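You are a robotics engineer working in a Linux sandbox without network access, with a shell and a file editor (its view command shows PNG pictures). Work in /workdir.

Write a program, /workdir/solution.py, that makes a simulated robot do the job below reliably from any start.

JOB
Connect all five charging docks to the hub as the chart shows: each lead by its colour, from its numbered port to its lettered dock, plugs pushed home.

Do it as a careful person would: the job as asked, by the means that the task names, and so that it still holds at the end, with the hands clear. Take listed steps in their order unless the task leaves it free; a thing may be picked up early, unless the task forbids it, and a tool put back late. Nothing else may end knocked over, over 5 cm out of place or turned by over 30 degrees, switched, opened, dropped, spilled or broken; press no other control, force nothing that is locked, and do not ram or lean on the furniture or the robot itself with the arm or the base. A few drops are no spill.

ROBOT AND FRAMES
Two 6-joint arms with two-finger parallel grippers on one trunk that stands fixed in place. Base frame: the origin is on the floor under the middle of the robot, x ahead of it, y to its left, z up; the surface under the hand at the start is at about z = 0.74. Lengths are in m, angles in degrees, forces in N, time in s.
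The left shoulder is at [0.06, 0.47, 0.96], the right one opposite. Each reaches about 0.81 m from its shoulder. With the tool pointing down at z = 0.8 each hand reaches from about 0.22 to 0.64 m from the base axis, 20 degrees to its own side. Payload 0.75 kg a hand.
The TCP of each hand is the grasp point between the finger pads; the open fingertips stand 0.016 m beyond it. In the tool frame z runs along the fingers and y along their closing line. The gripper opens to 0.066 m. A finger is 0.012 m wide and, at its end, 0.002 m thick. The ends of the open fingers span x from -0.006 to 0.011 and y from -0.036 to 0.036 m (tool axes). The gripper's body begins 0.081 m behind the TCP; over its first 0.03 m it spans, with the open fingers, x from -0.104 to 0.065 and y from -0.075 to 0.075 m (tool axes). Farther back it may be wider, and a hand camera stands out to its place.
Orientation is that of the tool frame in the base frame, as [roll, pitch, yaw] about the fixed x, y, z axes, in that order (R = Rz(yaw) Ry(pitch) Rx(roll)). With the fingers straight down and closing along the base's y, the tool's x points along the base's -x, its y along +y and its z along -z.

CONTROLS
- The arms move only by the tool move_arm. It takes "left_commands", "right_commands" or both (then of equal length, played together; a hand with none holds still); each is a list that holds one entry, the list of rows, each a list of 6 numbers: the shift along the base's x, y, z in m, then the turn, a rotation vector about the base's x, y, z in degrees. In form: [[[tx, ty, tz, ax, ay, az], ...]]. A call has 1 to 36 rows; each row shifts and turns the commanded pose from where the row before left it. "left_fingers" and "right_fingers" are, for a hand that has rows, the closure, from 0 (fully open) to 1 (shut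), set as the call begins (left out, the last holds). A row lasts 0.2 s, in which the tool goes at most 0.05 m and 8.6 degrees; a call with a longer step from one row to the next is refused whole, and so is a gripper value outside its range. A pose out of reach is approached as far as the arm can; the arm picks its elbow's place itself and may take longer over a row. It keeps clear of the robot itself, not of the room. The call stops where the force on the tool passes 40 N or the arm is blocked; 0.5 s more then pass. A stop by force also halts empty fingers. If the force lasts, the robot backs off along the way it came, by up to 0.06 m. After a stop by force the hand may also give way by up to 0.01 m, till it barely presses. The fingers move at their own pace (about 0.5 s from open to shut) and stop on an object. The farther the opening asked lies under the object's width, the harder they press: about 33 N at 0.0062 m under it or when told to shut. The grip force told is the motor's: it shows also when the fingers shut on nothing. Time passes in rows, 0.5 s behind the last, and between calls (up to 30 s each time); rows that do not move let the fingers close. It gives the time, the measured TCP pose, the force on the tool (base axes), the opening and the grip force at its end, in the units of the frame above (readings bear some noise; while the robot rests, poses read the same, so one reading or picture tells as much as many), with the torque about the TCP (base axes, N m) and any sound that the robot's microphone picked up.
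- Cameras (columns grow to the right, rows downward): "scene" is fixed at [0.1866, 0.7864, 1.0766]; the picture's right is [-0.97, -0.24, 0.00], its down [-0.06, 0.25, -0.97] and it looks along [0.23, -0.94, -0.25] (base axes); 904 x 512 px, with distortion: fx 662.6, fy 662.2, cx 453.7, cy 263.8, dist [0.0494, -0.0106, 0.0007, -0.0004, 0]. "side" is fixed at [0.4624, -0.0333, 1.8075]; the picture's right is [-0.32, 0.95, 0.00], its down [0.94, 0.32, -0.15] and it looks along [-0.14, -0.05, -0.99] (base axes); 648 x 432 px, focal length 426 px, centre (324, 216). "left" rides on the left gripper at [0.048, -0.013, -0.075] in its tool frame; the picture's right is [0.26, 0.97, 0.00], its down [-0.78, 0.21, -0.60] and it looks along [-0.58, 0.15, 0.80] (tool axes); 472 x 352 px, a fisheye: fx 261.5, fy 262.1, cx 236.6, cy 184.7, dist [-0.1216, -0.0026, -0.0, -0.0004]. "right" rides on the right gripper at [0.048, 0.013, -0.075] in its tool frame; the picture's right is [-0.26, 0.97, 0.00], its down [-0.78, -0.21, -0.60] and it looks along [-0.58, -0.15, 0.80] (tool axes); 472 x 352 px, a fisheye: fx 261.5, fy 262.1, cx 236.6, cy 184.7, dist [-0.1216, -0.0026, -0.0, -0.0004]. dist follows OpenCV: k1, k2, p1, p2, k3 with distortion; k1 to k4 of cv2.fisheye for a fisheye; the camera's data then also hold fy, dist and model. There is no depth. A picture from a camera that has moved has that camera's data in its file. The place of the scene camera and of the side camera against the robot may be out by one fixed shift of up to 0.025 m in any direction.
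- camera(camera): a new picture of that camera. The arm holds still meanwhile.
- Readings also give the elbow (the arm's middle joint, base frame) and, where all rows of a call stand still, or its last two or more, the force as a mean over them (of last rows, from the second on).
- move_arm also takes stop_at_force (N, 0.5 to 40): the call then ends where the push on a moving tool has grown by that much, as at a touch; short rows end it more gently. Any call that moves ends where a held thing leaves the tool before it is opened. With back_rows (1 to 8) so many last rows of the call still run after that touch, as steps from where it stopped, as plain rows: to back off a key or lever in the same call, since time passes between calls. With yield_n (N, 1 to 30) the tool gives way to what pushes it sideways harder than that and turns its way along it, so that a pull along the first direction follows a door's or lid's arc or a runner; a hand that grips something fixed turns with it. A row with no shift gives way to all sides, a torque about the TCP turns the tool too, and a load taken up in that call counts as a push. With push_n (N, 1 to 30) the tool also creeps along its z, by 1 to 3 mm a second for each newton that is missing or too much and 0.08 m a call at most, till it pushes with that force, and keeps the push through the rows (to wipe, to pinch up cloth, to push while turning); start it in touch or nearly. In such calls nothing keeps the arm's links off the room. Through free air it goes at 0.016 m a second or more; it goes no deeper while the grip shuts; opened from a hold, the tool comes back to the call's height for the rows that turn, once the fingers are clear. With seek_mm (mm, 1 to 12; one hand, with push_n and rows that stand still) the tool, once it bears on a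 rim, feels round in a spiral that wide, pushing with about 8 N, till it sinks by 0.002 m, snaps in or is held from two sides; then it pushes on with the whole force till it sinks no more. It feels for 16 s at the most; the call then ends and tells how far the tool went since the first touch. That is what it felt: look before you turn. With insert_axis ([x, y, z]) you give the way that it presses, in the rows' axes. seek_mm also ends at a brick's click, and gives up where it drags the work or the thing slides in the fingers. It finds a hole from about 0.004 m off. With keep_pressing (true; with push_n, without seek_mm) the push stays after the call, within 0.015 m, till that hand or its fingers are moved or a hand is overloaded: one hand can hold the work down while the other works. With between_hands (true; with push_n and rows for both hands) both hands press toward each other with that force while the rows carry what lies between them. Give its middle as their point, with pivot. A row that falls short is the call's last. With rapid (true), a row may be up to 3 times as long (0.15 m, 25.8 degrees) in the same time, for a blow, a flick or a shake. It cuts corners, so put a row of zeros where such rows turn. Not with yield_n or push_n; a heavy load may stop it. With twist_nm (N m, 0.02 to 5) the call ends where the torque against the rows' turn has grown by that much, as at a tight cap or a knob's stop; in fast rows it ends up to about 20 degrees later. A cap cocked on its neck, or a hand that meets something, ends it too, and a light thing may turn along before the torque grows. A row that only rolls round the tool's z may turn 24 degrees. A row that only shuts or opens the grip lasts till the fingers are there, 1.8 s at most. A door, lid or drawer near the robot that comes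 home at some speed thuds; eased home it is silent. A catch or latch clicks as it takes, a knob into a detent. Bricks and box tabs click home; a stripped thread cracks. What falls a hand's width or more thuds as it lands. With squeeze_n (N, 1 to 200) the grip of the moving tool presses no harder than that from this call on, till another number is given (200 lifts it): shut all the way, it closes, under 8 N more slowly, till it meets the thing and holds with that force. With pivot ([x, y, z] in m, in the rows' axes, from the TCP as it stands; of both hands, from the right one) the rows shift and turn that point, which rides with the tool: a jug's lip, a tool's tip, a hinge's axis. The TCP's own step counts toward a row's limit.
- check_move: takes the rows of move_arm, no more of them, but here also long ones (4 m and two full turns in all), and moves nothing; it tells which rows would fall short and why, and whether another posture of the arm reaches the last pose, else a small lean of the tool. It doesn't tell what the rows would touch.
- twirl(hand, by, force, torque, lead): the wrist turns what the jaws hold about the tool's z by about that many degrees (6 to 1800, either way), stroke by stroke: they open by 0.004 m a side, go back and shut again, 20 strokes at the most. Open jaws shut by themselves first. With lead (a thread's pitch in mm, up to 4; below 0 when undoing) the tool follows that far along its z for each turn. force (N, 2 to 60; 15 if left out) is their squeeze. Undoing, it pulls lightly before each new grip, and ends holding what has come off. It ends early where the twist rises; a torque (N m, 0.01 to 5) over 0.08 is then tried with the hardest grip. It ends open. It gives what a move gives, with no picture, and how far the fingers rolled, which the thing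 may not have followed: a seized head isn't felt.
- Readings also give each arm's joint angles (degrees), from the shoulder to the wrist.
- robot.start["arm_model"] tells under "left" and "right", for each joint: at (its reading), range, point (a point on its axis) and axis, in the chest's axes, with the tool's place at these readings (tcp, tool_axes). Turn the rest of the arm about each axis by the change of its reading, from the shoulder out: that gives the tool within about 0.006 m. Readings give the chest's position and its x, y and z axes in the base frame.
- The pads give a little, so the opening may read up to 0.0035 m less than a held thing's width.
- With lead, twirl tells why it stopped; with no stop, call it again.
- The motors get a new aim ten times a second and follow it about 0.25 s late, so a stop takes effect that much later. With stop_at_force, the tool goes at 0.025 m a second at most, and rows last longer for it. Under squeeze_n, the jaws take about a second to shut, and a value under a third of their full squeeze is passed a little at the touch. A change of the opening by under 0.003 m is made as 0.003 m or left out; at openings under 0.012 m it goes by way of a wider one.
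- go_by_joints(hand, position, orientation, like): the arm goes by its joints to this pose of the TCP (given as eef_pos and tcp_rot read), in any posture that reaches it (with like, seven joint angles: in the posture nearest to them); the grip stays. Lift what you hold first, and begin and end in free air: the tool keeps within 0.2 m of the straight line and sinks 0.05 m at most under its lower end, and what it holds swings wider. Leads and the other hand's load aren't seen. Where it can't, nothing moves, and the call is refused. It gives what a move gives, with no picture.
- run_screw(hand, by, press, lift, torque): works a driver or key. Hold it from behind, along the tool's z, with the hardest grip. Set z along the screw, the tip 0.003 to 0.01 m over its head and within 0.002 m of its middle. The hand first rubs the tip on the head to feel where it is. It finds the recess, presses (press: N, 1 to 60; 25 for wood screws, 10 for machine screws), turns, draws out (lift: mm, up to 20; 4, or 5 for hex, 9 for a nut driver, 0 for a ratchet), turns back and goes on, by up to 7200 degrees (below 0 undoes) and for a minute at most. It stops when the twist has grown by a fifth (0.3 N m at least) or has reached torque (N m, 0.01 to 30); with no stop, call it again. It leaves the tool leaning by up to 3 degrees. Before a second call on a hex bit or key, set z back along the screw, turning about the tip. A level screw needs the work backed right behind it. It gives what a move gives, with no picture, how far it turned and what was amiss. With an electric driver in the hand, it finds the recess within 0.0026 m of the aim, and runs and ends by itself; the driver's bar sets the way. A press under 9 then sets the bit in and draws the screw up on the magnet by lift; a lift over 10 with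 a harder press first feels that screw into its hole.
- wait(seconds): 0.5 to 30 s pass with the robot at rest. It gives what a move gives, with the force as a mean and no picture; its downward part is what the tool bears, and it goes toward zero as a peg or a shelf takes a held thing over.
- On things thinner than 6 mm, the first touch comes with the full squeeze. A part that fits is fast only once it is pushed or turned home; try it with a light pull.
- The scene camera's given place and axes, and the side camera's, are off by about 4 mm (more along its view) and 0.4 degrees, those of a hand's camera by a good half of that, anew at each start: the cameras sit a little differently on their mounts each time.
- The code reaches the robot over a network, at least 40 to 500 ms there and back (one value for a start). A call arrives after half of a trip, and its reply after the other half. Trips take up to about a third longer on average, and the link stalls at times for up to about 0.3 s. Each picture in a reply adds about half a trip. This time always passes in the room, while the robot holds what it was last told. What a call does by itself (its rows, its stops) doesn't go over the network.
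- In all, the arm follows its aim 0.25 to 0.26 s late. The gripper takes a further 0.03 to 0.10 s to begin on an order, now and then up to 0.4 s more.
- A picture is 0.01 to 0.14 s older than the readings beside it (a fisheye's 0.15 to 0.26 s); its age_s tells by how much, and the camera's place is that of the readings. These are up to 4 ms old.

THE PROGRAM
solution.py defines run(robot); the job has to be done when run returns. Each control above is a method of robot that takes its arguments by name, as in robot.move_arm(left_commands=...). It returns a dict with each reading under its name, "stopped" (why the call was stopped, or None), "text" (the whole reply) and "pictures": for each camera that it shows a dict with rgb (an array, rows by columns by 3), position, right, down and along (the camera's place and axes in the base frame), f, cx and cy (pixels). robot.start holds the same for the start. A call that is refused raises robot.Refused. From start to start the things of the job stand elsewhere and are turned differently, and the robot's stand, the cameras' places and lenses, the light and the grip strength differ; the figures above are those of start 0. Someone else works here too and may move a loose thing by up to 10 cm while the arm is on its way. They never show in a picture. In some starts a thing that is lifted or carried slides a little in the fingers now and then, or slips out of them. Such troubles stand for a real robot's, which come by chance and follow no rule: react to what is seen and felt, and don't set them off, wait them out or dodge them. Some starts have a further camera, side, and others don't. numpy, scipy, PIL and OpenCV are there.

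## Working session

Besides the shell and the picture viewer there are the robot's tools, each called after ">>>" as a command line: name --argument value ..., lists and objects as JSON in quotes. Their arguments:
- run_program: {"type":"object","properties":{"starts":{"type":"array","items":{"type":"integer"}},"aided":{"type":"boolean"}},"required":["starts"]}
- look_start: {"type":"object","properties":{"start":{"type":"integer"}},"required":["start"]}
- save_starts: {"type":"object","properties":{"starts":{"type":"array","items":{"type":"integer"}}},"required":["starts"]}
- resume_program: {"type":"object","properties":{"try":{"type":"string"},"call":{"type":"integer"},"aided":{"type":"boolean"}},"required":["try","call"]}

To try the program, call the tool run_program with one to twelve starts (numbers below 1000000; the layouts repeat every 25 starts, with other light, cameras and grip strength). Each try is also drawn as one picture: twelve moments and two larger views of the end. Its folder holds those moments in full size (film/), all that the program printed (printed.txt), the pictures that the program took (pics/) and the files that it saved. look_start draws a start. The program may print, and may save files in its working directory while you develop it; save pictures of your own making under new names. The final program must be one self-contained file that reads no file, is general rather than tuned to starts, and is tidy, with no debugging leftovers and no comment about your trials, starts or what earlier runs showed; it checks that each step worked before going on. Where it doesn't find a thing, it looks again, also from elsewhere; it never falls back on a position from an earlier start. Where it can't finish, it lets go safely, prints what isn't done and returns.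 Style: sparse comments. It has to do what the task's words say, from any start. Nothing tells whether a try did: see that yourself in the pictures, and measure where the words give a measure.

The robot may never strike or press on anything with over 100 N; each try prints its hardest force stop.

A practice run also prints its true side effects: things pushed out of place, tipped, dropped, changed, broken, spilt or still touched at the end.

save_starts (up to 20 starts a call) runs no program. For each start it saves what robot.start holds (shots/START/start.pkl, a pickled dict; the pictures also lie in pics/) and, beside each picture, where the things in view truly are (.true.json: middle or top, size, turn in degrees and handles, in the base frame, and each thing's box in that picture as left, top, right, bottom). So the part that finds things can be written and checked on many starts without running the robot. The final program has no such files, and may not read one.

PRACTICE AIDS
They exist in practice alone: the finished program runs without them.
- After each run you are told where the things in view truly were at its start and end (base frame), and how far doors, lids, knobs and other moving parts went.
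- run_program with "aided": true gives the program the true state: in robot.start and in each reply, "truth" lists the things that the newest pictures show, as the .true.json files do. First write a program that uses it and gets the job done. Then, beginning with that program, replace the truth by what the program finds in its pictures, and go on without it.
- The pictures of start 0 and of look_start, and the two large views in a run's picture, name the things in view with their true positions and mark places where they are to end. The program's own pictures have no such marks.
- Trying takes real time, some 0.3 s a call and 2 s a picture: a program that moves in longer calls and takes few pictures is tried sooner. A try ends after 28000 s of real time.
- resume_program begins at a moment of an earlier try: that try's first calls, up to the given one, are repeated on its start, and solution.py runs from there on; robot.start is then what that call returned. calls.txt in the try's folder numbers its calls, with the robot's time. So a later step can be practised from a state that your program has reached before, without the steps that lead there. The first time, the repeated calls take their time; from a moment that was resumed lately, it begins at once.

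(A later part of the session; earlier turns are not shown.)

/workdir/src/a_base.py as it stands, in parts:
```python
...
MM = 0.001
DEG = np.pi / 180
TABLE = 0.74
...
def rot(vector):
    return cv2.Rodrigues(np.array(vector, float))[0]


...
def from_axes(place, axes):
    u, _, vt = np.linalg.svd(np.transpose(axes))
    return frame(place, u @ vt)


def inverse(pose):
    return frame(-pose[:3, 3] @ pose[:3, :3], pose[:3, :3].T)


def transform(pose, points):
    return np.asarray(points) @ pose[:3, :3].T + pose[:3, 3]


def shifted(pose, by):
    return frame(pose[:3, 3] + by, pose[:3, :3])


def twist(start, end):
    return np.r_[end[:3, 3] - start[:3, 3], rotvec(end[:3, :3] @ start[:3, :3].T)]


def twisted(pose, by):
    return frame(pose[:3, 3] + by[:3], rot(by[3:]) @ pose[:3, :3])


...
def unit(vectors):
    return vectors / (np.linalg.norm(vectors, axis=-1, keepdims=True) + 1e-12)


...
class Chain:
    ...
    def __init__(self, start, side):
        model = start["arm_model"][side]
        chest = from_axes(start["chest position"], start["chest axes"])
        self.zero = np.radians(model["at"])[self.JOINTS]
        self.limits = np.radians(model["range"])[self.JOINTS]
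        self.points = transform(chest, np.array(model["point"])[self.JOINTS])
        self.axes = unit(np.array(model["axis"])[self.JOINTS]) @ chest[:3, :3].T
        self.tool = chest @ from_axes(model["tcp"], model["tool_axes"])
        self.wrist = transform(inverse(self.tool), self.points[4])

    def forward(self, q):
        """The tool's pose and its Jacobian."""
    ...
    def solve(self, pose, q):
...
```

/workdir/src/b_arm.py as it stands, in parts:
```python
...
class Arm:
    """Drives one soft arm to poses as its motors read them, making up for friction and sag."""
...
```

View /workdir/v/b.png

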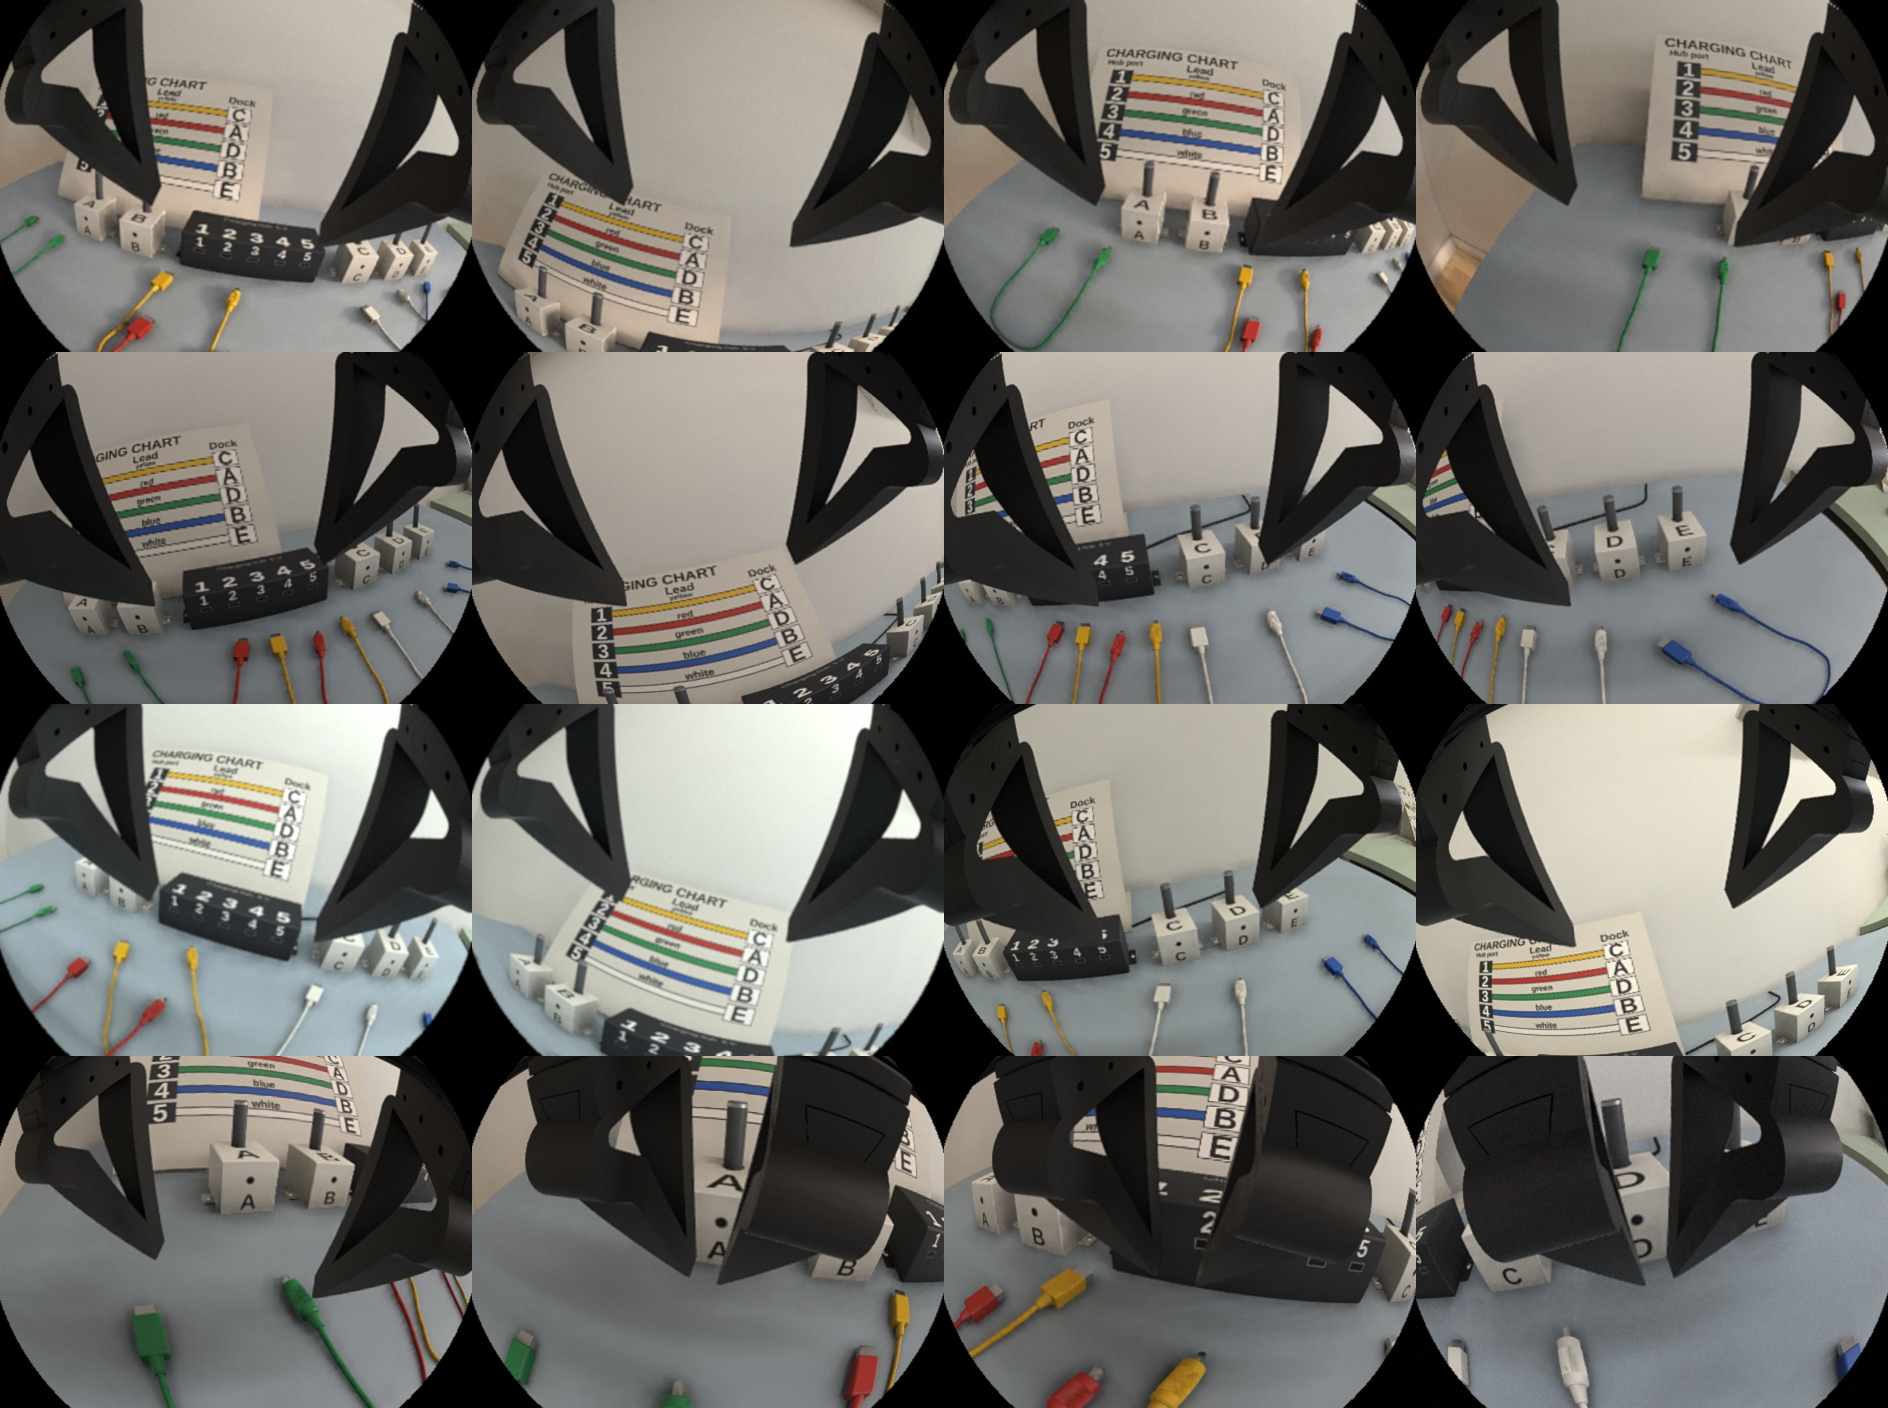

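```bash
cd /workdir; cat > src/c_view.py <<'E'


# ---------------------------------------------------------------- pictures

# One finger in the tool frame (mm), y counted from its pad.
TIP_NEAR, TIP_FAR, TIP_OUTER = np.array([[7.8, 0, 15.8], [-1.7, 0.1, 15.8], [7.8, 2.7, 15.8]])
NECK, HEEL = np.array([[18.4, 25.3, -36.7], [-25.7, 6.6, -51.6]])
FINGER = [
    [TIP_NEAR, TIP_FAR, TIP_OUTER, TIP_FAR + 2 * Y, NECK, HEEL, (18, 4.5, -36.7), (-27, 26, -51.6), (-27, 7, -57),
     (17, 26, -56.5)],
    [(18 + 7.5 * np.cos(t), y, -46.5 + 10 * np.sin(t)) for t in np.radians([-90, -55, -20, 15, 50, 90]) for y in (6, 27)],
    [(x, y, z) for x in (-27, 17.5) for y in (7, 27) for z in (-55, -90)]]

EDGE = np.dtype([("point", float, 3), ("tangent", float, 3), ("bright", float, 3), ("faces", float, (2, 3)),
                 ("radius", float), ("line", bool), ("part", int)])


def straight_edge(start, end, count, bright, faces=0, radius=0, line=False):
    """Samples of a step toward the bright side, or of a thin light line."""
    edges = np.zeros(count, EDGE)
    span = np.subtract(end, start)
    edges["point"] = start + np.outer((np.arange(count) + 1) / (count + 1), span)
    edges["tangent"], edges["bright"], edges["faces"] = unit(span), bright, faces
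    edges["radius"], edges["line"] = radius, line
    return edges


def sample(image, uv):
    uv = np.asarray(uv, np.float32)
    flat = uv.reshape(-1, 2)
    padded = np.resize(flat, (-(-len(flat) // 1024) + 1, 1024, 2)) if len(flat) else np.zeros((1, 1, 2), np.float32)
    values = cv2.remap(image, padded, None, cv2.INTER_LINEAR)
    return values.reshape(-1, *image.shape[2:])[:len(flat)].reshape(uv.shape[:-1] + image.shape[2:])


def blur(image, sigma):
    return cv2.GaussianBlur(image, (0, 0), sigma)


def across(uv, normal, reach):
    """Pixel positions on short lines across edges, three side by side."""
    steps = np.arange(-reach - 4, reach + 4.01, 0.25)
    tangent = normal[:, ::-1] * [1, -1]
    lines = uv[:, None] + steps[:, None] * normal[:, None]
    return steps, lines + np.array([-0.8, 0, 0.8])[:, None, None, None] * tangent[:, None]


def peak(steps, response, reach):
    """Offset and height of the best nearby peak on each line."""
    steps, response = steps[16:-16], response[:, 16:-16]
    crest = (response[:, 1:-1] >= response[:, :-2]) & (response[:, 1:-1] >= response[:, 2:])
    best = (crest * (response * np.exp(-0.5 * (steps / reach) ** 2))[:, 1:-1]).argmax(1)
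    rows = np.arange(len(best))
    before, top, after = (response[rows, best + k] for k in range(3))
    fine = np.clip(0.5 * (before - after) / (before - 2 * top + after - 1e-9), -1, 1)
    return steps[best + 1] + 0.25 * fine, np.maximum(top, 0) * crest[rows, best]


def robust(residual, scale):
    return 1 / (1 + (residual / scale) ** 2) ** 2


def picture_pose(picture):
    return from_axes(picture["position"], [picture["right"], picture["down"], picture["along"]])


class View:
    """A fisheye picture and the pose of its camera."""
    FIELD = 62 * DEG

    def __init__(self, picture, pose):
        self.rgb, self.pose = picture["rgb"].astype(np.float32), pose
        self.focal, self.centre = np.array([picture["f"], picture["fy"]]), np.array([picture["cx"], picture["cy"]])
        self.distortion = np.r_[picture["dist"][3::-1], 1]
        self.grey = 16 * np.sqrt(self.rgb[..., 0])
        self.free = np.zeros(self.grey.shape, np.float32)
        rim = self.pixels(np.array([np.sin(self.FIELD), 0, np.cos(self.FIELD)]))[0] - self.centre[0]
        cv2.circle(self.free, self.centre.round().astype(int), int(rim), 1, -1)
        self.free[:3] = self.free[-3:] = self.free[:, :3] = self.free[:, -3:] = 0

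    @property
    def eye(self):
        return self.pose[:3, 3]

    def pixels(self, local):
        radius = np.hypot(local[..., 0], local[..., 1]) + 1e-12
        angle = np.minimum(np.arctan2(radius, local[..., 2]), 1.45)
        return local[..., :2] * (angle * np.polyval(self.distortion, angle ** 2) / radius)[..., None] * self.focal + self.centre

    def project(self, points):
        return self.pixels((points - self.eye) @ self.pose[:3, :3])

    def shows(self, points):
        return sample(self.free, self.project(points)) > 0.99

    def outline(self, corners):
        """The silhouette of a convex body, as a ring of its corners."""
        rays = unit(corners - self.eye)
        middle = unit(rays.mean(0))
        plane = np.linalg.svd(middle[None])[2][1:]
        flat = (rays / (rays @ middle)[:, None]) @ plane.T
        return corners[cv2.convexHull(flat.astype(np.float32), returnPoints=False)[:, 0]]

    def cover(self, bodies, margin=0):
        """The pixels that these convex bodies take up."""
        mask = np.zeros(self.grey.shape, np.uint8)
        for corners in bodies:
            ring = self.outline(corners)
            dense = ring[:, None] + np.linspace(0, 1, 10)[:, None] * (np.roll(ring, -1, 0) - ring)[:, None]
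            if (unit(dense - self.eye) @ self.pose[:3, 2]).max() > np.cos(self.FIELD):
                cv2.fillPoly(mask, [(16 * self.project(dense.reshape(-1, 3))).astype(np.int32)], 1, shift=4)
        return cv2.dilate(mask, cv2.getStructuringElement(cv2.MORPH_ELLIPSE, (2 * margin + 1,) * 2)) > 0

    def normals(self, points, tangents, toward):
        uv = self.project(points)
        normal = unit(self.project(points + 1e-4 * tangents) - uv)[:, ::-1] * [1, -1]
        side = ((self.project(points + 1e-4 * toward) - uv) * normal).sum(1)
        return uv, np.where(side[:, None] < 0, -normal, normal)

    def match(self, edges, reach):
        """Where the edges really are: pixel, normal and weight for each."""
        uv, normal = self.normals(edges["point"], edges["tangent"], edges["bright"])
        steps, lines = across(uv, normal, reach)
        profile = sample(self.grey, lines).mean(0)
        response = np.where(edges["line"][:, None], -16 * gaussian_filter1d(profile, 3, order=2),
                            4 * gaussian_filter1d(profile, 2.5, order=1))
        offset, height = peak(steps, response, reach)
        return uv + offset[:, None] * normal, normal, np.minimum(height / 4, 1) ** 2

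    def misfit(self, points, target, normal):
        """Residuals along the normals in pixels, and their gradients by the points."""
        uv = self.project(points)
        gradient = np.stack([((self.project(points + 1e-5 * axis) - uv) * normal).sum(1) for axis in (X, Y, Z)], 1)
        return ((uv - target) * normal).sum(1), gradient / 1e-5

    def slopes(self, sigma):
        """Brightness gradients of capped length, spread over sigma pixels."""
        smooth = blur(self.grey, 1.0)
        gradient = np.dstack([cv2.Sobel(smooth, cv2.CV_32F, 1, 0), cv2.Sobel(smooth, cv2.CV_32F, 0, 1)]) / 8
        return blur(gradient * (self.free / np.maximum(np.linalg.norm(gradient, axis=2), 4))[..., None], sigma)


def on_fingers(points, width):
    points = np.array(points) * MM + Y * width / 2
    return [points, points * [1, -1, 1]]


def fingers(tool, width):
    return [transform(tool, side) for hull in FINGER for side in on_fingers(hull, width)]


def fit_mount(picture, mount):
    """The camera's true pose on the hand, from the edges of the open fingers."""
    lines = [(TIP_OUTER, 0.25 * TIP_OUTER + 0.75 * NECK, 14, (1, 1, 0.5)),
             (TIP_FAR, 0.2 * TIP_FAR + 0.8 * HEEL, 20, (-1, -1, 0.2)), (TIP_NEAR, TIP_FAR, 3, (0, -1, 1))]
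    edges = np.concatenate([straight_edge(*ends, count, np.multiply(bright, (1, sign, 1)))
                            for *line, count, bright in lines for ends, sign in zip(on_fingers(line, Arm.OPEN), (1, -1))])
    view, change = View(picture, mount), np.zeros(6)
    prior = np.diag(np.r_[np.full(3, 2 * MM), np.full(3, 0.25 * DEG)] ** -2)
    for reach in (14, 12, 9, 6, 4, 3, 2, 2):
        target, normal, weight = view.match(edges, reach)
        for _ in range(2):
            residual, gradient = view.misfit(edges["point"], target, normal)
            jacobian = np.c_[-gradient, np.cross(gradient, edges["point"] - view.eye)]
            weighted = jacobian.T * weight * robust(residual, 0.6 * reach) * 2
            change -= np.linalg.solve(weighted @ jacobian + prior, weighted @ residual + prior @ change)
            view.pose = twisted(mount, change)
    return view.pose
E
cat > src/d_bench.py <<'E'


# ---------------------------------------------------------------- hub and docks

def box(low, high):
    return np.array([(x, y, z) for x in (low[0], high[0]) for y in (low[1], high[1]) for z in (low[2], high[2])])


def box_edges(low, high, polarity):
    edges, ends = [], np.array([low, high])
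    for along in range(3):
        first, second = (along + 1) % 3, (along + 2) % 3
        for i, j in np.ndindex(2, 2):
            line = ends.copy()
            line[:, first], line[:, second] = ends[i, first], ends[j, second]
            faces = np.eye(3)[[first, second]] * [[2 * i - 1], [2 * j - 1]]
            count = int((high[along] - low[along]) / (5 * MM))
            edges.append(straight_edge(*line, count, -polarity * faces.sum(0), faces))
    return edges


class Hub:
    """The hub's shape, from the foot of its front's middle."""
    LOW, HIGH = np.array([[0, -97, 0], [74, 97, 55]]) * MM
    SOCKETS = np.array([(0, 36 * k, 32.1) for k in (2, 1, 0, -1, -2)]) * MM
    BODIES = [box(LOW, HIGH)]
    LABELS, LABEL_PLACES = "12345", [((20.5, 0, 22.9), X, 26), ((0, 0, 14), Z, 13.2)]
    KIND = "flat"

    @classmethod
    def edges(cls):
        edges = box_edges(cls.LOW, cls.HIGH, -1)
        for socket in cls.SOCKETS:
            corners = socket + np.array([(0, 1, 1), (0, 1, -1), (0, -1, -1), (0, -1, 1)]) * (0, 6.9 * MM, 3.1 * MM)
            edges += [straight_edge(corners[k - 1], corners[k], 3 if k % 2 else 5, 0, -X, line=True) for k in range(4)]
        return np.concatenate(edges)


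class Dock:
    """A dock's shape with its battery, from the foot of its front's middle."""
    LOW, HIGH = np.array([[0, -25.6, 0], [63.3, 25.6, 50.2]]) * MM
    SOCKETS = np.array([(0, 0, 32.4)]) * MM
    BODIES = [box(LOW, HIGH), box((40, -7, 50), (54, 7, 100)) * MM]
    LABELS, LABEL_PLACES = "ABCDE", [((18.5, 0, 17.8), X, 23), ((0, 0, -21.1), Z, 14.6)]
    KIND = "round"

    @classmethod
    def edges(cls):
        edges = box_edges(cls.LOW, cls.HIGH, 1)
        for angle in np.arange(12) * 30 * DEG:
            outward = rot(angle * X) @ Y
            point, tangent = cls.SOCKETS[0] + 2.9 * MM * outward, np.cross(X, outward) * MM
            edges.append(straight_edge(point - tangent, point + tangent, 1, outward, -X))
        battery = np.array([(47, 0, 58), (47, 0, 98)]) * MM
        return np.concatenate(edges + [straight_edge(*battery, 5, side, 0, 7 * MM) for side in (Y, -Y)])


class Bench:
    """A Kalman filter over where the hub and docks stand and how each hand's true pose differs from its reading.

    For each arm it holds joint offsets, flex under gravity, a shift of the base and a part that changes with posture.
    """
    OFFSETS, FLEX, BASE, LOCAL = slice(0, 6), slice(6, 9), slice(9, 12), slice(12, 18)
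    SPREAD = np.r_[np.radians([1.5, 1.5, 2, 2.5, 2.5, 2.5, 0.7, 0.7, 0.7]), np.full(3, 3 * MM),
                   np.radians([0.2, 0.25, 0.3, 0.5, 0.5, 0.5])]
    SIZE = len(SPREAD)

    def __init__(self, arms):
        self.first = {arm: k * self.SIZE for k, arm in enumerate(arms)}
        self.state, self.cov = np.zeros(2 * self.SIZE), np.diag(np.tile(self.SPREAD, 2) ** 2)
        self.last_q = {arm: arm.q for arm in arms}
        self.parts, self.edges = [], np.zeros(0, EDGE)

    def places(self, state=None):
        flat = (self.state if state is None else state)[2 * self.SIZE:].reshape(-1, 2)
        return np.c_[flat, np.full(len(flat), TABLE)]

    def bodies(self):
        return [body + place for part, place in zip(self.parts, self.places()) for body in part.BODIES]

    def tool(self, arm, q, state=None):
        """The tool's true pose at the read joint angles, and its Jacobian by the arm's part of the state."""
        own = (self.state if state is None else state)[self.first[arm]:][:self.SIZE]
        flex = np.zeros((6, 3))
        flex[[1, 2, 4], [0, 1, 2]] = arm.chain.forward(q)[1][2, [1, 2, 4]] / [0.4, 0.4, 0.15]
        pose, jacobian = arm.chain.forward(q + own[self.OFFSETS] + flex @ own[self.FLEX] + own[self.LOCAL])
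        return shifted(pose, own[self.BASE]), np.c_[jacobian, jacobian @ flex, np.eye(6, 3), jacobian]

    def true(self, arm):
        return self.tool(arm, arm.q)[0]

    def reading_for(self, arm, pose):
        """What the arm reads when its tool truly has this pose."""
        q = arm.chain.solve(pose, arm.rest)
        for _ in range(3):
            reading = twisted(arm.chain.forward(q)[0], twist(self.tool(arm, q)[0], pose))
            q = arm.chain.solve(reading, q)
        return reading

    def camera(self, view, state):
        """Sets the view's pose; gives the Jacobian of that pose by the state."""
        tool, by_own = self.tool(view.arm, view.q, state)
        view.pose = tool @ view.mount
        jacobian = np.zeros((6, len(state)))
        by_own[:3] += np.cross(by_own[3:].T, view.eye - tool[:3, 3]).T
        jacobian[:, self.first[view.arm]:][:, :self.SIZE] = by_own
        return jacobian

    def advance(self, view):
        """Lets the posture-bound part of the error fade with the way that the arm has come."""
        kept = np.exp(-np.linalg.norm(view.q - self.last_q[view.arm]) / 1.2 - 0.015)
        self.last_q[view.arm] = view.q
        local = np.arange(self.SIZE)[self.LOCAL] + self.first[view.arm]
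        self.state[local] *= kept
        self.cov[local] *= kept
        self.cov[:, local] *= kept
        self.cov[local, local] += (1 - kept ** 2) * self.SPREAD[self.LOCAL] ** 2
        self.camera(view, self.state)

    def visible(self, view, edges, places):
        """The edges in sight, as they lie in the room."""
        edges = edges.copy()
        edges["point"] += places[edges["part"]]
        sight = unit(view.eye - edges["point"])
        sideways = unit(edges["bright"] - sight * (sight * edges["bright"]).sum(1, keepdims=True)) * [1, 1, 0]
        edges["point"] += edges["radius"][:, None] * unit(sideways)
        facing = (edges["faces"] @ sight[..., None])[..., 0]
        on_face = (edges["faces"][:, 0] == edges["faces"][:, 1]).all(1)
        seen = np.where(on_face, facing[:, 0] > 0.3, (facing.prod(1) < 0) & (facing.max(1) > 0.15))
        seen = (seen | (edges["radius"] > 0)) & view.shows(edges["point"])
        for part, place in zip(self.parts, places):
            hits = (np.array([part.LOW + MM, part.HIGH - MM])[:, None] + place - edges["point"]) / (sight + 1e-12)
            seen &= hits.min(0).max(1) > np.minimum(hits.max(0).min(1), np.where(hits.max(0).min(1) > 0, 9, -9))
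        return edges[seen]

    def guesses(self, view, count, tries):
        """States drawn from the filter's belief whose edges fall best on the picture's gradients."""
        by_state = self.camera(view, self.state)
        edges = self.visible(view, self.edges[~self.edges["line"]], self.places())
        if len(edges) < 6:
            return []
        edges = edges[::len(edges) // 150 + 1]
        normal = view.normals(edges["point"], edges["tangent"], edges["bright"])[1]
        root, random = np.linalg.cholesky(self.cov), np.random.default_rng(0)
        draws = 1.3 * random.standard_normal((tries, len(self.state)))
        for sigma, keep in ((4, 40), (2.5, 40), (1.5, 0)):
            changes = draws @ root.T
            twists, shifts = changes @ by_state.T, changes[:, 2 * self.SIZE:].reshape(len(draws), -1, 2)
            points = edges["point"] - view.eye - twists[:, None, :3]
            points[..., :2] += shifts[:, edges["part"]]
            uv = view.pixels(points @ (Rotation.from_rotvec(twists[:, 3:]).as_matrix() @ view.pose[:3, :3]))
            order = np.argsort(-(sample(view.slopes(sigma), uv) * normal).sum((1, 2)))
            if keep:
                jitter = min(0.6, sigma / np.sqrt(uv.var(0).mean()))
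                draws = np.repeat(draws[order[:keep]], 25, 0)
                draws += jitter * random.standard_normal(draws.shape) * (np.arange(len(draws)) % 25 > 0)[:, None]
        chosen = []
        for index in order:
            if len(chosen) < count and all(np.abs(uv[index] - uv[other]).mean() > 2.5 for other in chosen):
                chosen.append(index)
        return list(self.state + changes[chosen])

    def align(self, view, state, reaches):
        """Fits the state to the edges near it; gives its score, the state, its information and the edges' weights."""
        prior = np.linalg.inv(self.cov)
        for reach in reaches:
            self.camera(view, state)
            start = self.places(state)
            edges = self.visible(view, self.edges, start)
            if len(edges) < 6:
                return -np.inf, state, prior, edges, np.zeros(len(edges))
            target, normal, strength = view.match(edges, reach)
            for _ in range(3):
                by_state = self.camera(view, state)
                points = edges["point"] + (self.places(state) - start)[edges["part"]]
                residual, gradient = view.misfit(points, target, normal)
                jacobian = np.c_[-gradient, np.cross(gradient, points - view.eye)] @ by_state
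                for axis in range(2):
                    jacobian[np.arange(len(edges)), 2 * self.SIZE + 2 * edges["part"] + axis] = gradient[:, axis]
                weight = strength * robust(residual, 0.6 * reach)
                information = prior + (jacobian.T * weight) @ jacobian
                state = state - np.linalg.solve(information, jacobian.T @ (weight * residual) + prior @ (state - self.state))
        return weight.sum() - 0.5 * (state - self.state) @ prior @ (state - self.state), state, information, edges, weight

    def track(self, view, count=3, tries=1000, needed=0.3):
        """Corrects the filter and the view's pose by the picture, if enough of the newest part or of all fits."""
        starts = [self.state] + (self.guesses(view, count, tries) if count else [])
        fits = [self.align(view, state, (5, 3, 2, 1.5)) for state in starts]
        score, state, information, edges, weight = max(fits, key=lambda fit: fit[0])
        view.fit = score / max(len(edges), 1)
        if score > 8 and view.fit > needed:
            self.state, self.cov = state, np.linalg.inv((information + information.T) / 2)
            view.tracked = True
        self.camera(view, self.state)
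        return view.tracked

    def add(self, part, place, spread):
        edges = part.edges()
        edges["part"] = len(self.parts)
        self.parts, self.edges = self.parts + [part], np.concatenate([self.edges, edges])
        self.state, self.cov = np.r_[self.state, place[:2]], np.pad(self.cov, (0, 2))
        self.cov[-2:, -2:] = np.diag(np.square(spread))

    def find_hub(self, view):
        before = self.parts, self.edges, self.state, self.cov
        ahead = view.eye + 0.28 * unit(view.pose[:3, 2] * [1, 1, 0])
        self.add(Hub, ahead, (0.03, 0.08))
        if not self.track(view, 8, 12000, 0.45):
            self.parts, self.edges, self.state, self.cov = before

    def find_docks(self, view):
        """Looks along the hub's row for docks that are not known yet."""
        grid = np.mgrid[-0.03:0.031:0.005, -0.55:0.55:0.003, 0:1].reshape(3, -1).T + self.places()[0]
        edges = Dock.edges()
        points = grid[:, None] + edges["point"] + edges["radius"][:, None] * edges["bright"]
        facing = np.einsum("gei,eki->gek", view.eye - points, edges["faces"])
        uv, normal = view.normals(points.reshape(-1, 3), *(np.tile(edges[key], (len(grid), 1)) for key in ("tangent", "bright")))
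        agreement = (sample(view.slopes(1.5), uv) * normal).sum(1).reshape(len(grid), -1)
        scores = (agreement * (facing.prod(2) <= 0)).sum(1) * view.shows(grid + Dock.SOCKETS[0])
        for _ in range(7):
            for part, place in zip(self.parts, self.places()):
                scores[np.abs(grid[:, 1] - place[1]) < part.HIGH[1] + 1.2 * Dock.HIGH[1]] = 0
            best = scores.argmax()
            if len(self.parts) > len(Dock.LABELS) or scores[best] < 4:
                return
            scores[np.abs(grid[:, 1] - grid[best, 1]) < 0.012] = 0
            before = self.parts, self.edges, self.state, self.cov
            self.add(Dock, grid[best], (0.008, 0.005))
            *_, state, information, seen, weight = self.align(view, self.state, (4, 3, 2, 1.5))
            own = seen["part"] == len(self.parts) - 1
            hole = own & (seen["faces"] == -X).all((1, 2))
            if own.sum() > 45 and weight[own].mean() > 0.4 and weight[hole].sum() > 5:
                self.state = np.r_[self.state[:-2], state[-2:]]
            else:
                self.parts, self.edges, self.state, self.cov = before
            self.camera(view, self.state)
E
cat > lib.py <<'E'
import pickle,time,sys,glob
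for f in sorted(glob.glob('/workdir/src/[a-f]_*.py')): exec(compile(open(f).read(),f,'exec'))
np.set_printoptions(precision=1,suppress=True,linewidth=200)
class Rb: pass
OFF={0:-.05,1:-.05,16:-.05,23:-.05,9:-.1,10:.05,20:.05,12:.1,18:.1}
def setup(start):
    r=Rb(); r.start=start; return {s:Arm(r,s) for s in ('left','right')}
def mkview(arm,pic,width,given,mount):
    v=View(pic,mount); v.arm=arm; v.mount=mount; v.q=arm.chain.solve(picture_pose(pic)@inverse(given),arm.rest); v.tracked=False
    v.free[v.cover(fingers(np.eye(4),width),3)]=0; return v
def draw(v,B=None,k=2):
    im=cv2.resize(v.rgb[...,::-1]*(0.55+0.45*v.free[...,None]),None,fx=k,fy=k,interpolation=cv2.INTER_CUBIC); im=(np.clip(im/255,0,1)**0.7*255).astype(np.uint8)
    if B is not None and B.parts:
        e=B.visible(v,B.edges,B.places())
        for u in v.project(e['point']): cv2.circle(im,((u+0.5)*k-0.5).round().astype(int),1,(0,0,255) if v.tracked else (255,0,255),-1)
    return im
def show(ims,n=2,name='b'):
    ims=[np.ascontiguousarray(i[::-1,::-1]) for i in ims]; ims+= [ims[0]*0]*(-len(ims)%n)
    cv2.imwrite(f'/workdir/v/{name}.png',np.vstack([np.hstack(ims[k:k+n]) for k in range(0,len(ims),n)]))
E
cat > t2.py <<'E'
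exec(open('lib.py').read())
ims=[]
for s in map(int,sys.argv[1:]):
    D=pickle.load(open(f'runs/011_start{s}/log.pkl','rb')); A=setup(D['start']); B=Bench(list(A.values())); L=D['log']
    G={h:inverse(a.pose)@picture_pose(D['start']['pictures'][h]) for h,a in A.items()}
    M={l['side']:fit_mount(l['pic'],G[l['side']]) for l in L[:2]}
    M2={l['side']:fit_mount(l['pic'],G[l['side']]) for l in (L[3],L[11])}
    print(s,'mount',[twist(G[h],M[h])[:3]*1000 for h in A],[twist(M2[h],M[h])[:3]*1000 for h in A])
    for i,l in list(enumerate(L))[2:]:
        t=time.time(); a=A[l['side']]; v=mkview(a,l['pic'],l['width'],G[a.side],M[a.side]); B.advance(v); p0=B.tool(a,v.q)[0]; n=len(B.parts)
        if not B.parts: B.find_hub(v)
        else: B.track(v,tries=4000 if i==10 else 1000)
        if v.tracked and len(B.parts)<6: B.find_docks(v)
        p1=B.tool(a,v.q)[0]; d=twist(p0,p1); e=twist(a.chain.forward(v.q)[0],p1)
        print(' ',i,a.side[0],len(B.parts),v.tracked,'%.2f'%v.fit,'innov',d[:3]*1000,np.degrees(d[3:]),'err',e[:3]*1000,np.degrees(e[3:]),'%.1fs'%(time.time()-t)) if len(sys.argv)<4 or not v.tracked or i in (2,10) else None
        if i in (2,7,8,15): ims.append(draw(v,B))
    print('  places',(B.places()[:,:2]-[0,OFF.get(s,0)]).T*1000)
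show(ims[:4])
E
python3 t2.py 3 12
```

```text
3 mount [array([-2.6,  2. ,  3.6]), array([ 3.1, -0.6, -2.2])] [array([-0. , -0. , -0.2]), array([ 0. , -0. , -0.1])]
  2 l 6 True 0.80 innov [  2.  -19.2  12.8] [ 0.2 -4.6 -7.5] err [  2.  -19.2  12.8] [ 0.2 -4.6 -7.5] 0.7s
  3 l 6 True 0.70 innov [-2.6 -2.9 -2.5] [-0.1  0.3 -1.1] err [-10.4 -29.7   6. ] [ 2.4 -1.7 -8.8] 0.1s
  4 l 6 True 0.64 innov [ 1.6  1.  -0.1] [ 0.  -0.3 -0.1] err [  9.4 -13.9   8.7] [ 0.7 -5.3 -7.7] 0.1s
  5 l 6 True 0.72 innov [1.6 0.4 1. ] [ 0.1 -0.2 -0.1] err [15.6 -2.3  8.1] [ 3.6 -5.3 -7. ] 0.1s
  6 l 6 True 0.55 innov [-2.8 -1.7 -1.5] [-0.2  0.2  0.1] err [  6.4 -12.4   3.9] [ 1.5 -4.9 -8.1] 0.1s
  7 l 6 True 0.83 innov [0.1 0.8 0.1] [0.3 0.2 0. ] err [  7.5 -14.9   4.6] [ 1.6 -4.3 -8.4] 0.1s
  8 l 6 True 0.73 innov [ 0.6  0.5 -0.4] [-0.1  0.2 -0.2] err [  3.3 -17.8   7.6] [ 0.9 -5.1 -7.7] 0.1s
  9 l 6 True 0.61 innov [-0.1  0.4  0.2] [ 0.1 -0.1  0. ] err [  6.7 -16.9   5.9] [ 0.3 -4.4 -8.2] 0.1s
  10 r 6 True 0.72 innov [13.9  8.9  0.9] [-0.9 -0.6  1.3] err [13.9  8.9  0.9] [-0.9 -0.6  1.3] 0.2s
  11 r 6 True 0.68 innov [-1.9  4.2  2.6] [ 0.8 -0.1  0.8] err [10.6 10.4  1.7] [-1.  -0.7  0.8] 0.1s
  12 r 6 True 0.74 innov [-1.8 -1.3 -4.8] [-0.6  0.7 -0.1] err [13.   8.5  0.5] [-1.  -0.3  1.4] 0.2s
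  13 r 6 True 0.75 innov [-2.5  2.2 -3. ] [-0.1  0.5  0.1] err [12.2  6.2  0.2] [-1.1  0.3  1.7] 0.1s
  14 r 6 True 0.72 innov [-2.8  0.9  0.8] [ 0.1 -0.1  0.1] err [ 8.6  8.  -2.1] [-0.9 -0.1  2. ] 0.1s
  15 r 6 True 0.77 innov [-0.7  0.3  0.4] [-0.2  0.2 -0.1] err [ 8.6  7.7 -1.4] [-1.1  0.1  1.8] 0.1s
  16 r 6 True 0.71 innov [ 0.2 -0.1 -0.2] [-0.1  0.1 -0.1] err [ 7.6  7.7 -0.5] [-1.1 -0.3  1.3] 0.1s
  17 r 6 True 0.67 innov [ 1.1 -0.4 -0. ] [-0.  -0.1  0. ] err [ 9.3  7.4 -0.6] [-1.  -0.3  1.5] 0.2s
  places [[ 532.4  531.7  531.7  532.1  531.8  532. ]
 [   0.6  165.2  255.2 -349.7 -169.7 -259.6]]
12 mount [array([-0.5,  0.5,  4.2]), array([-0.1,  0.2, -2.6])] [array([-0. , -0.1, -0.3]), array([ 0.1, -0.1, -0.1])]
  2 l 3 True 0.73 innov [-4.8 -3.6  0.1] [-2.3  1.8  1.4] err [-4.8 -3.6  0.1] [-2.3  1.8  1.4] 0.8s
  3 l 5 True 0.78 innov [ 0.7 -2.  -2.7] [ 0.2  0.5 -0.4] err [-0.9 -0.4 -5.6] [-1.8  2.3  1.1] 0.5s
  4 l 6 True 0.55 innov [0.9 2.2 1. ] [0.  0.  0.1] err [-0.5 -4.5  2.2] [-2.5  1.   1.6] 0.4s
  5 l 6 True 0.47 innov [ 0.5  2.6 -1.5] [ 0.3  0.1 -0. ] err [ 3.4 -2.2  2.5] [-2.3 -0.3  1.8] 0.2s
  6 l 6 True 0.67 innov [-1.8 -0.5 -1.6] [-0.1  0.1  0. ] err [4.5 0.  1.7] [-1.9 -0.4  2.6] 0.2s
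  7 l 6 True 0.82 innov [ 0.1 -0.6 -1.4] [0.1 0.2 0.1] err [ 3.1 -2.6 -0.3] [-2.3  0.   2.1] 0.1s
  8 l 6 True 0.64 innov [ 0.2 -1.9  0.9] [-0.3  0.1 -0. ] err [ 0.2 -4.9 -0.8] [-2.7  1.2  1.3] 0.2s
  9 l 6 True 0.64 innov [ 0.6 -0.4  0.5] [ 0.  -0.1 -0.1] err [-0.2 -5.4 -1.4] [-2.5  1.   1.5] 0.2s
  10 r 6 True 0.70 innov [ 6.  -1.6  2.3] [-0.5 -0.5  0.4] err [ 6.  -1.6  2.3] [-0.5 -0.5  0.4] 0.2s
  11 r 6 True 0.62 innov [-2.2  3.1 -0.8] [0.4 0.  0.7] err [3.5 1.5 2.1] [-0.4 -0.5  0.6] 0.2s
  12 r 6 True 0.71 innov [ 0.5 -1.7  0.2] [-0.3  0.1 -0.1] err [ 4.6 -2.7  1.6] [-0.8 -0.5  0.4] 0.2s
  13 r 6 True 0.63 innov [ 0.3 -1.2 -0.2] [-0.1  0.1 -0.3] err [ 3.1 -4.7  1.1] [-1.   0.   0.2] 0.1s
  14 r 6 True 0.61 innov [-0.4 -0.  -0.4] [-0.   0.   0.1] err [ 2.3 -3.6 -0.4] [-0.7  0.1  0.7] 0.1s
  15 r 6 True 0.67 innov [ 0.6  0.7 -0.9] [ 0.1 -0.   0.1] err [ 4.2 -3.3 -1. ] [-0.7 -0.1  0.7] 0.1s
  16 r 6 True 0.81 innov [-0.5  0.9 -0.6] [-0.   0.1 -0. ] err [ 4.6 -2.3 -1.3] [-0.7 -0.4  0.4] 0.1s
  17 r 6 True 0.63 innov [ 0.1 -0.5 -0. ] [-0.2 -0.1 -0.1] err [ 5.1 -2.4 -0.2] [-0.7 -0.5  0.5] 0.1s
  places [[ 529.4  529.2  529.3  529.   528.9  529.2]
 [  -7.7 -269.1 -359.8  157.6  247.6 -178.7]]
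```

```bash
cd /workdir; sed -i 's/np.radians(\[1.5, 1.5, 2, 2.5, 2.5, 2.5, 0.7, 0.7, 0.7\])/np.radians([1.5, 1.5, 2, 3, 3, 3.5, 0.7, 0.7, 0.7])/' src/d_bench.py; python3 t2.py 17 9 20 7
```

```text
17 mount [array([ 0.9,  0.2, -2.4]), array([-1.7,  0.3, -0.2])] [array([-0. , -0.1, -0.2]), array([-0. ,  0. , -0.1])]
  2 l 6 True 0.89 innov [2.9 3.2 5.1] [ 1.8 -1.2 -1.4] err [2.9 3.2 5.1] [ 1.8 -1.2 -1.4] 0.8s
  10 r 6 True 0.73 innov [-0.5  6.   3.7] [ 1.4 -0.5 -1. ] err [-0.5  6.   3.7] [ 1.4 -0.5 -1. ] 0.2s
  places [[ 522.6  522.2  522.3  522.3  522.5  522.5]
 [  -2.8  162.   252.2 -172.9 -262.9 -353. ]]
9 mount [array([ 0.1, -1.9,  0.5]), array([-7.5, -1.8,  2.4])] [array([-0. ,  0. , -0.3]), array([-0. , -0. , -0.1])]
  2 l 4 True 0.70 innov [-3.7  0.3  2.4] [-1.4  1.6  1.1] err [-3.7  0.3  2.4] [-1.4  1.6  1.1] 0.7s
  6 l 4 False 0.28 innov [0. 0. 0.] [0. 0. 0.] err [0.6 2.  2.6] [-1.2 -0.   2. ] 0.1s
  10 r 6 True 0.77 innov [2.3 4.3 4.6] [-2.  -1.7  2.1] err [2.3 4.3 4.6] [-2.  -1.7  2.1] 0.5s
  places [[ 525.1  524.7  525.1  524.8  525.2  525.1]
 [  -9.1  155.9  246.1 -179.7 -360.1 -269.8]]
20 mount [array([-2.7,  0.5,  3.2]), array([-4.3, -1.8,  4.5])] [array([ 0. , -0. , -0.2]), array([-0. ,  0. , -0.2])]
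  2 l 6 True 0.89 innov [3.9 9.1 1.3] [ 2.1 -0.5  0.6] err [3.9 9.1 1.3] [ 2.1 -0.5  0.6] 0.7s
  10 r 6 True 0.76 innov [-3.4 -6.3 -3.8] [ 2.6  2.6 -5. ] err [-3.4 -6.3 -3.8] [ 2.6  2.6 -5. ] 0.2s
  places [[ 519.8  519.   519.5  519.   519.6  519.6]
 [  -4.1  160.3 -174.3  250.2 -264.3 -354. ]]
7 mount [array([ 2.7,  2.5, -1.9]), array([ 1.3, -2.7,  1.5])] [array([-0. , -0.1, -0.4]), array([-0. , -0. , -0.3])]
  2 l 5 True 0.78 innov [6.7 4.1 8. ] [ 2.  -2.4 -1.2] err [6.7 4.1 8. ] [ 2.  -2.4 -1.2] 0.8s
  10 r 6 True 0.75 innov [-4.3 20.2  8.3] [ 0.3 -2.6  4.8] err [-4.3 20.2  8.3] [ 0.3 -2.6  4.8] 0.5s
  places [[ 525.4  524.5  524.3  525.   525.1  525.6]
 [  -0.9  163.7  253.7 -171.  -260.7 -350.4]]
```

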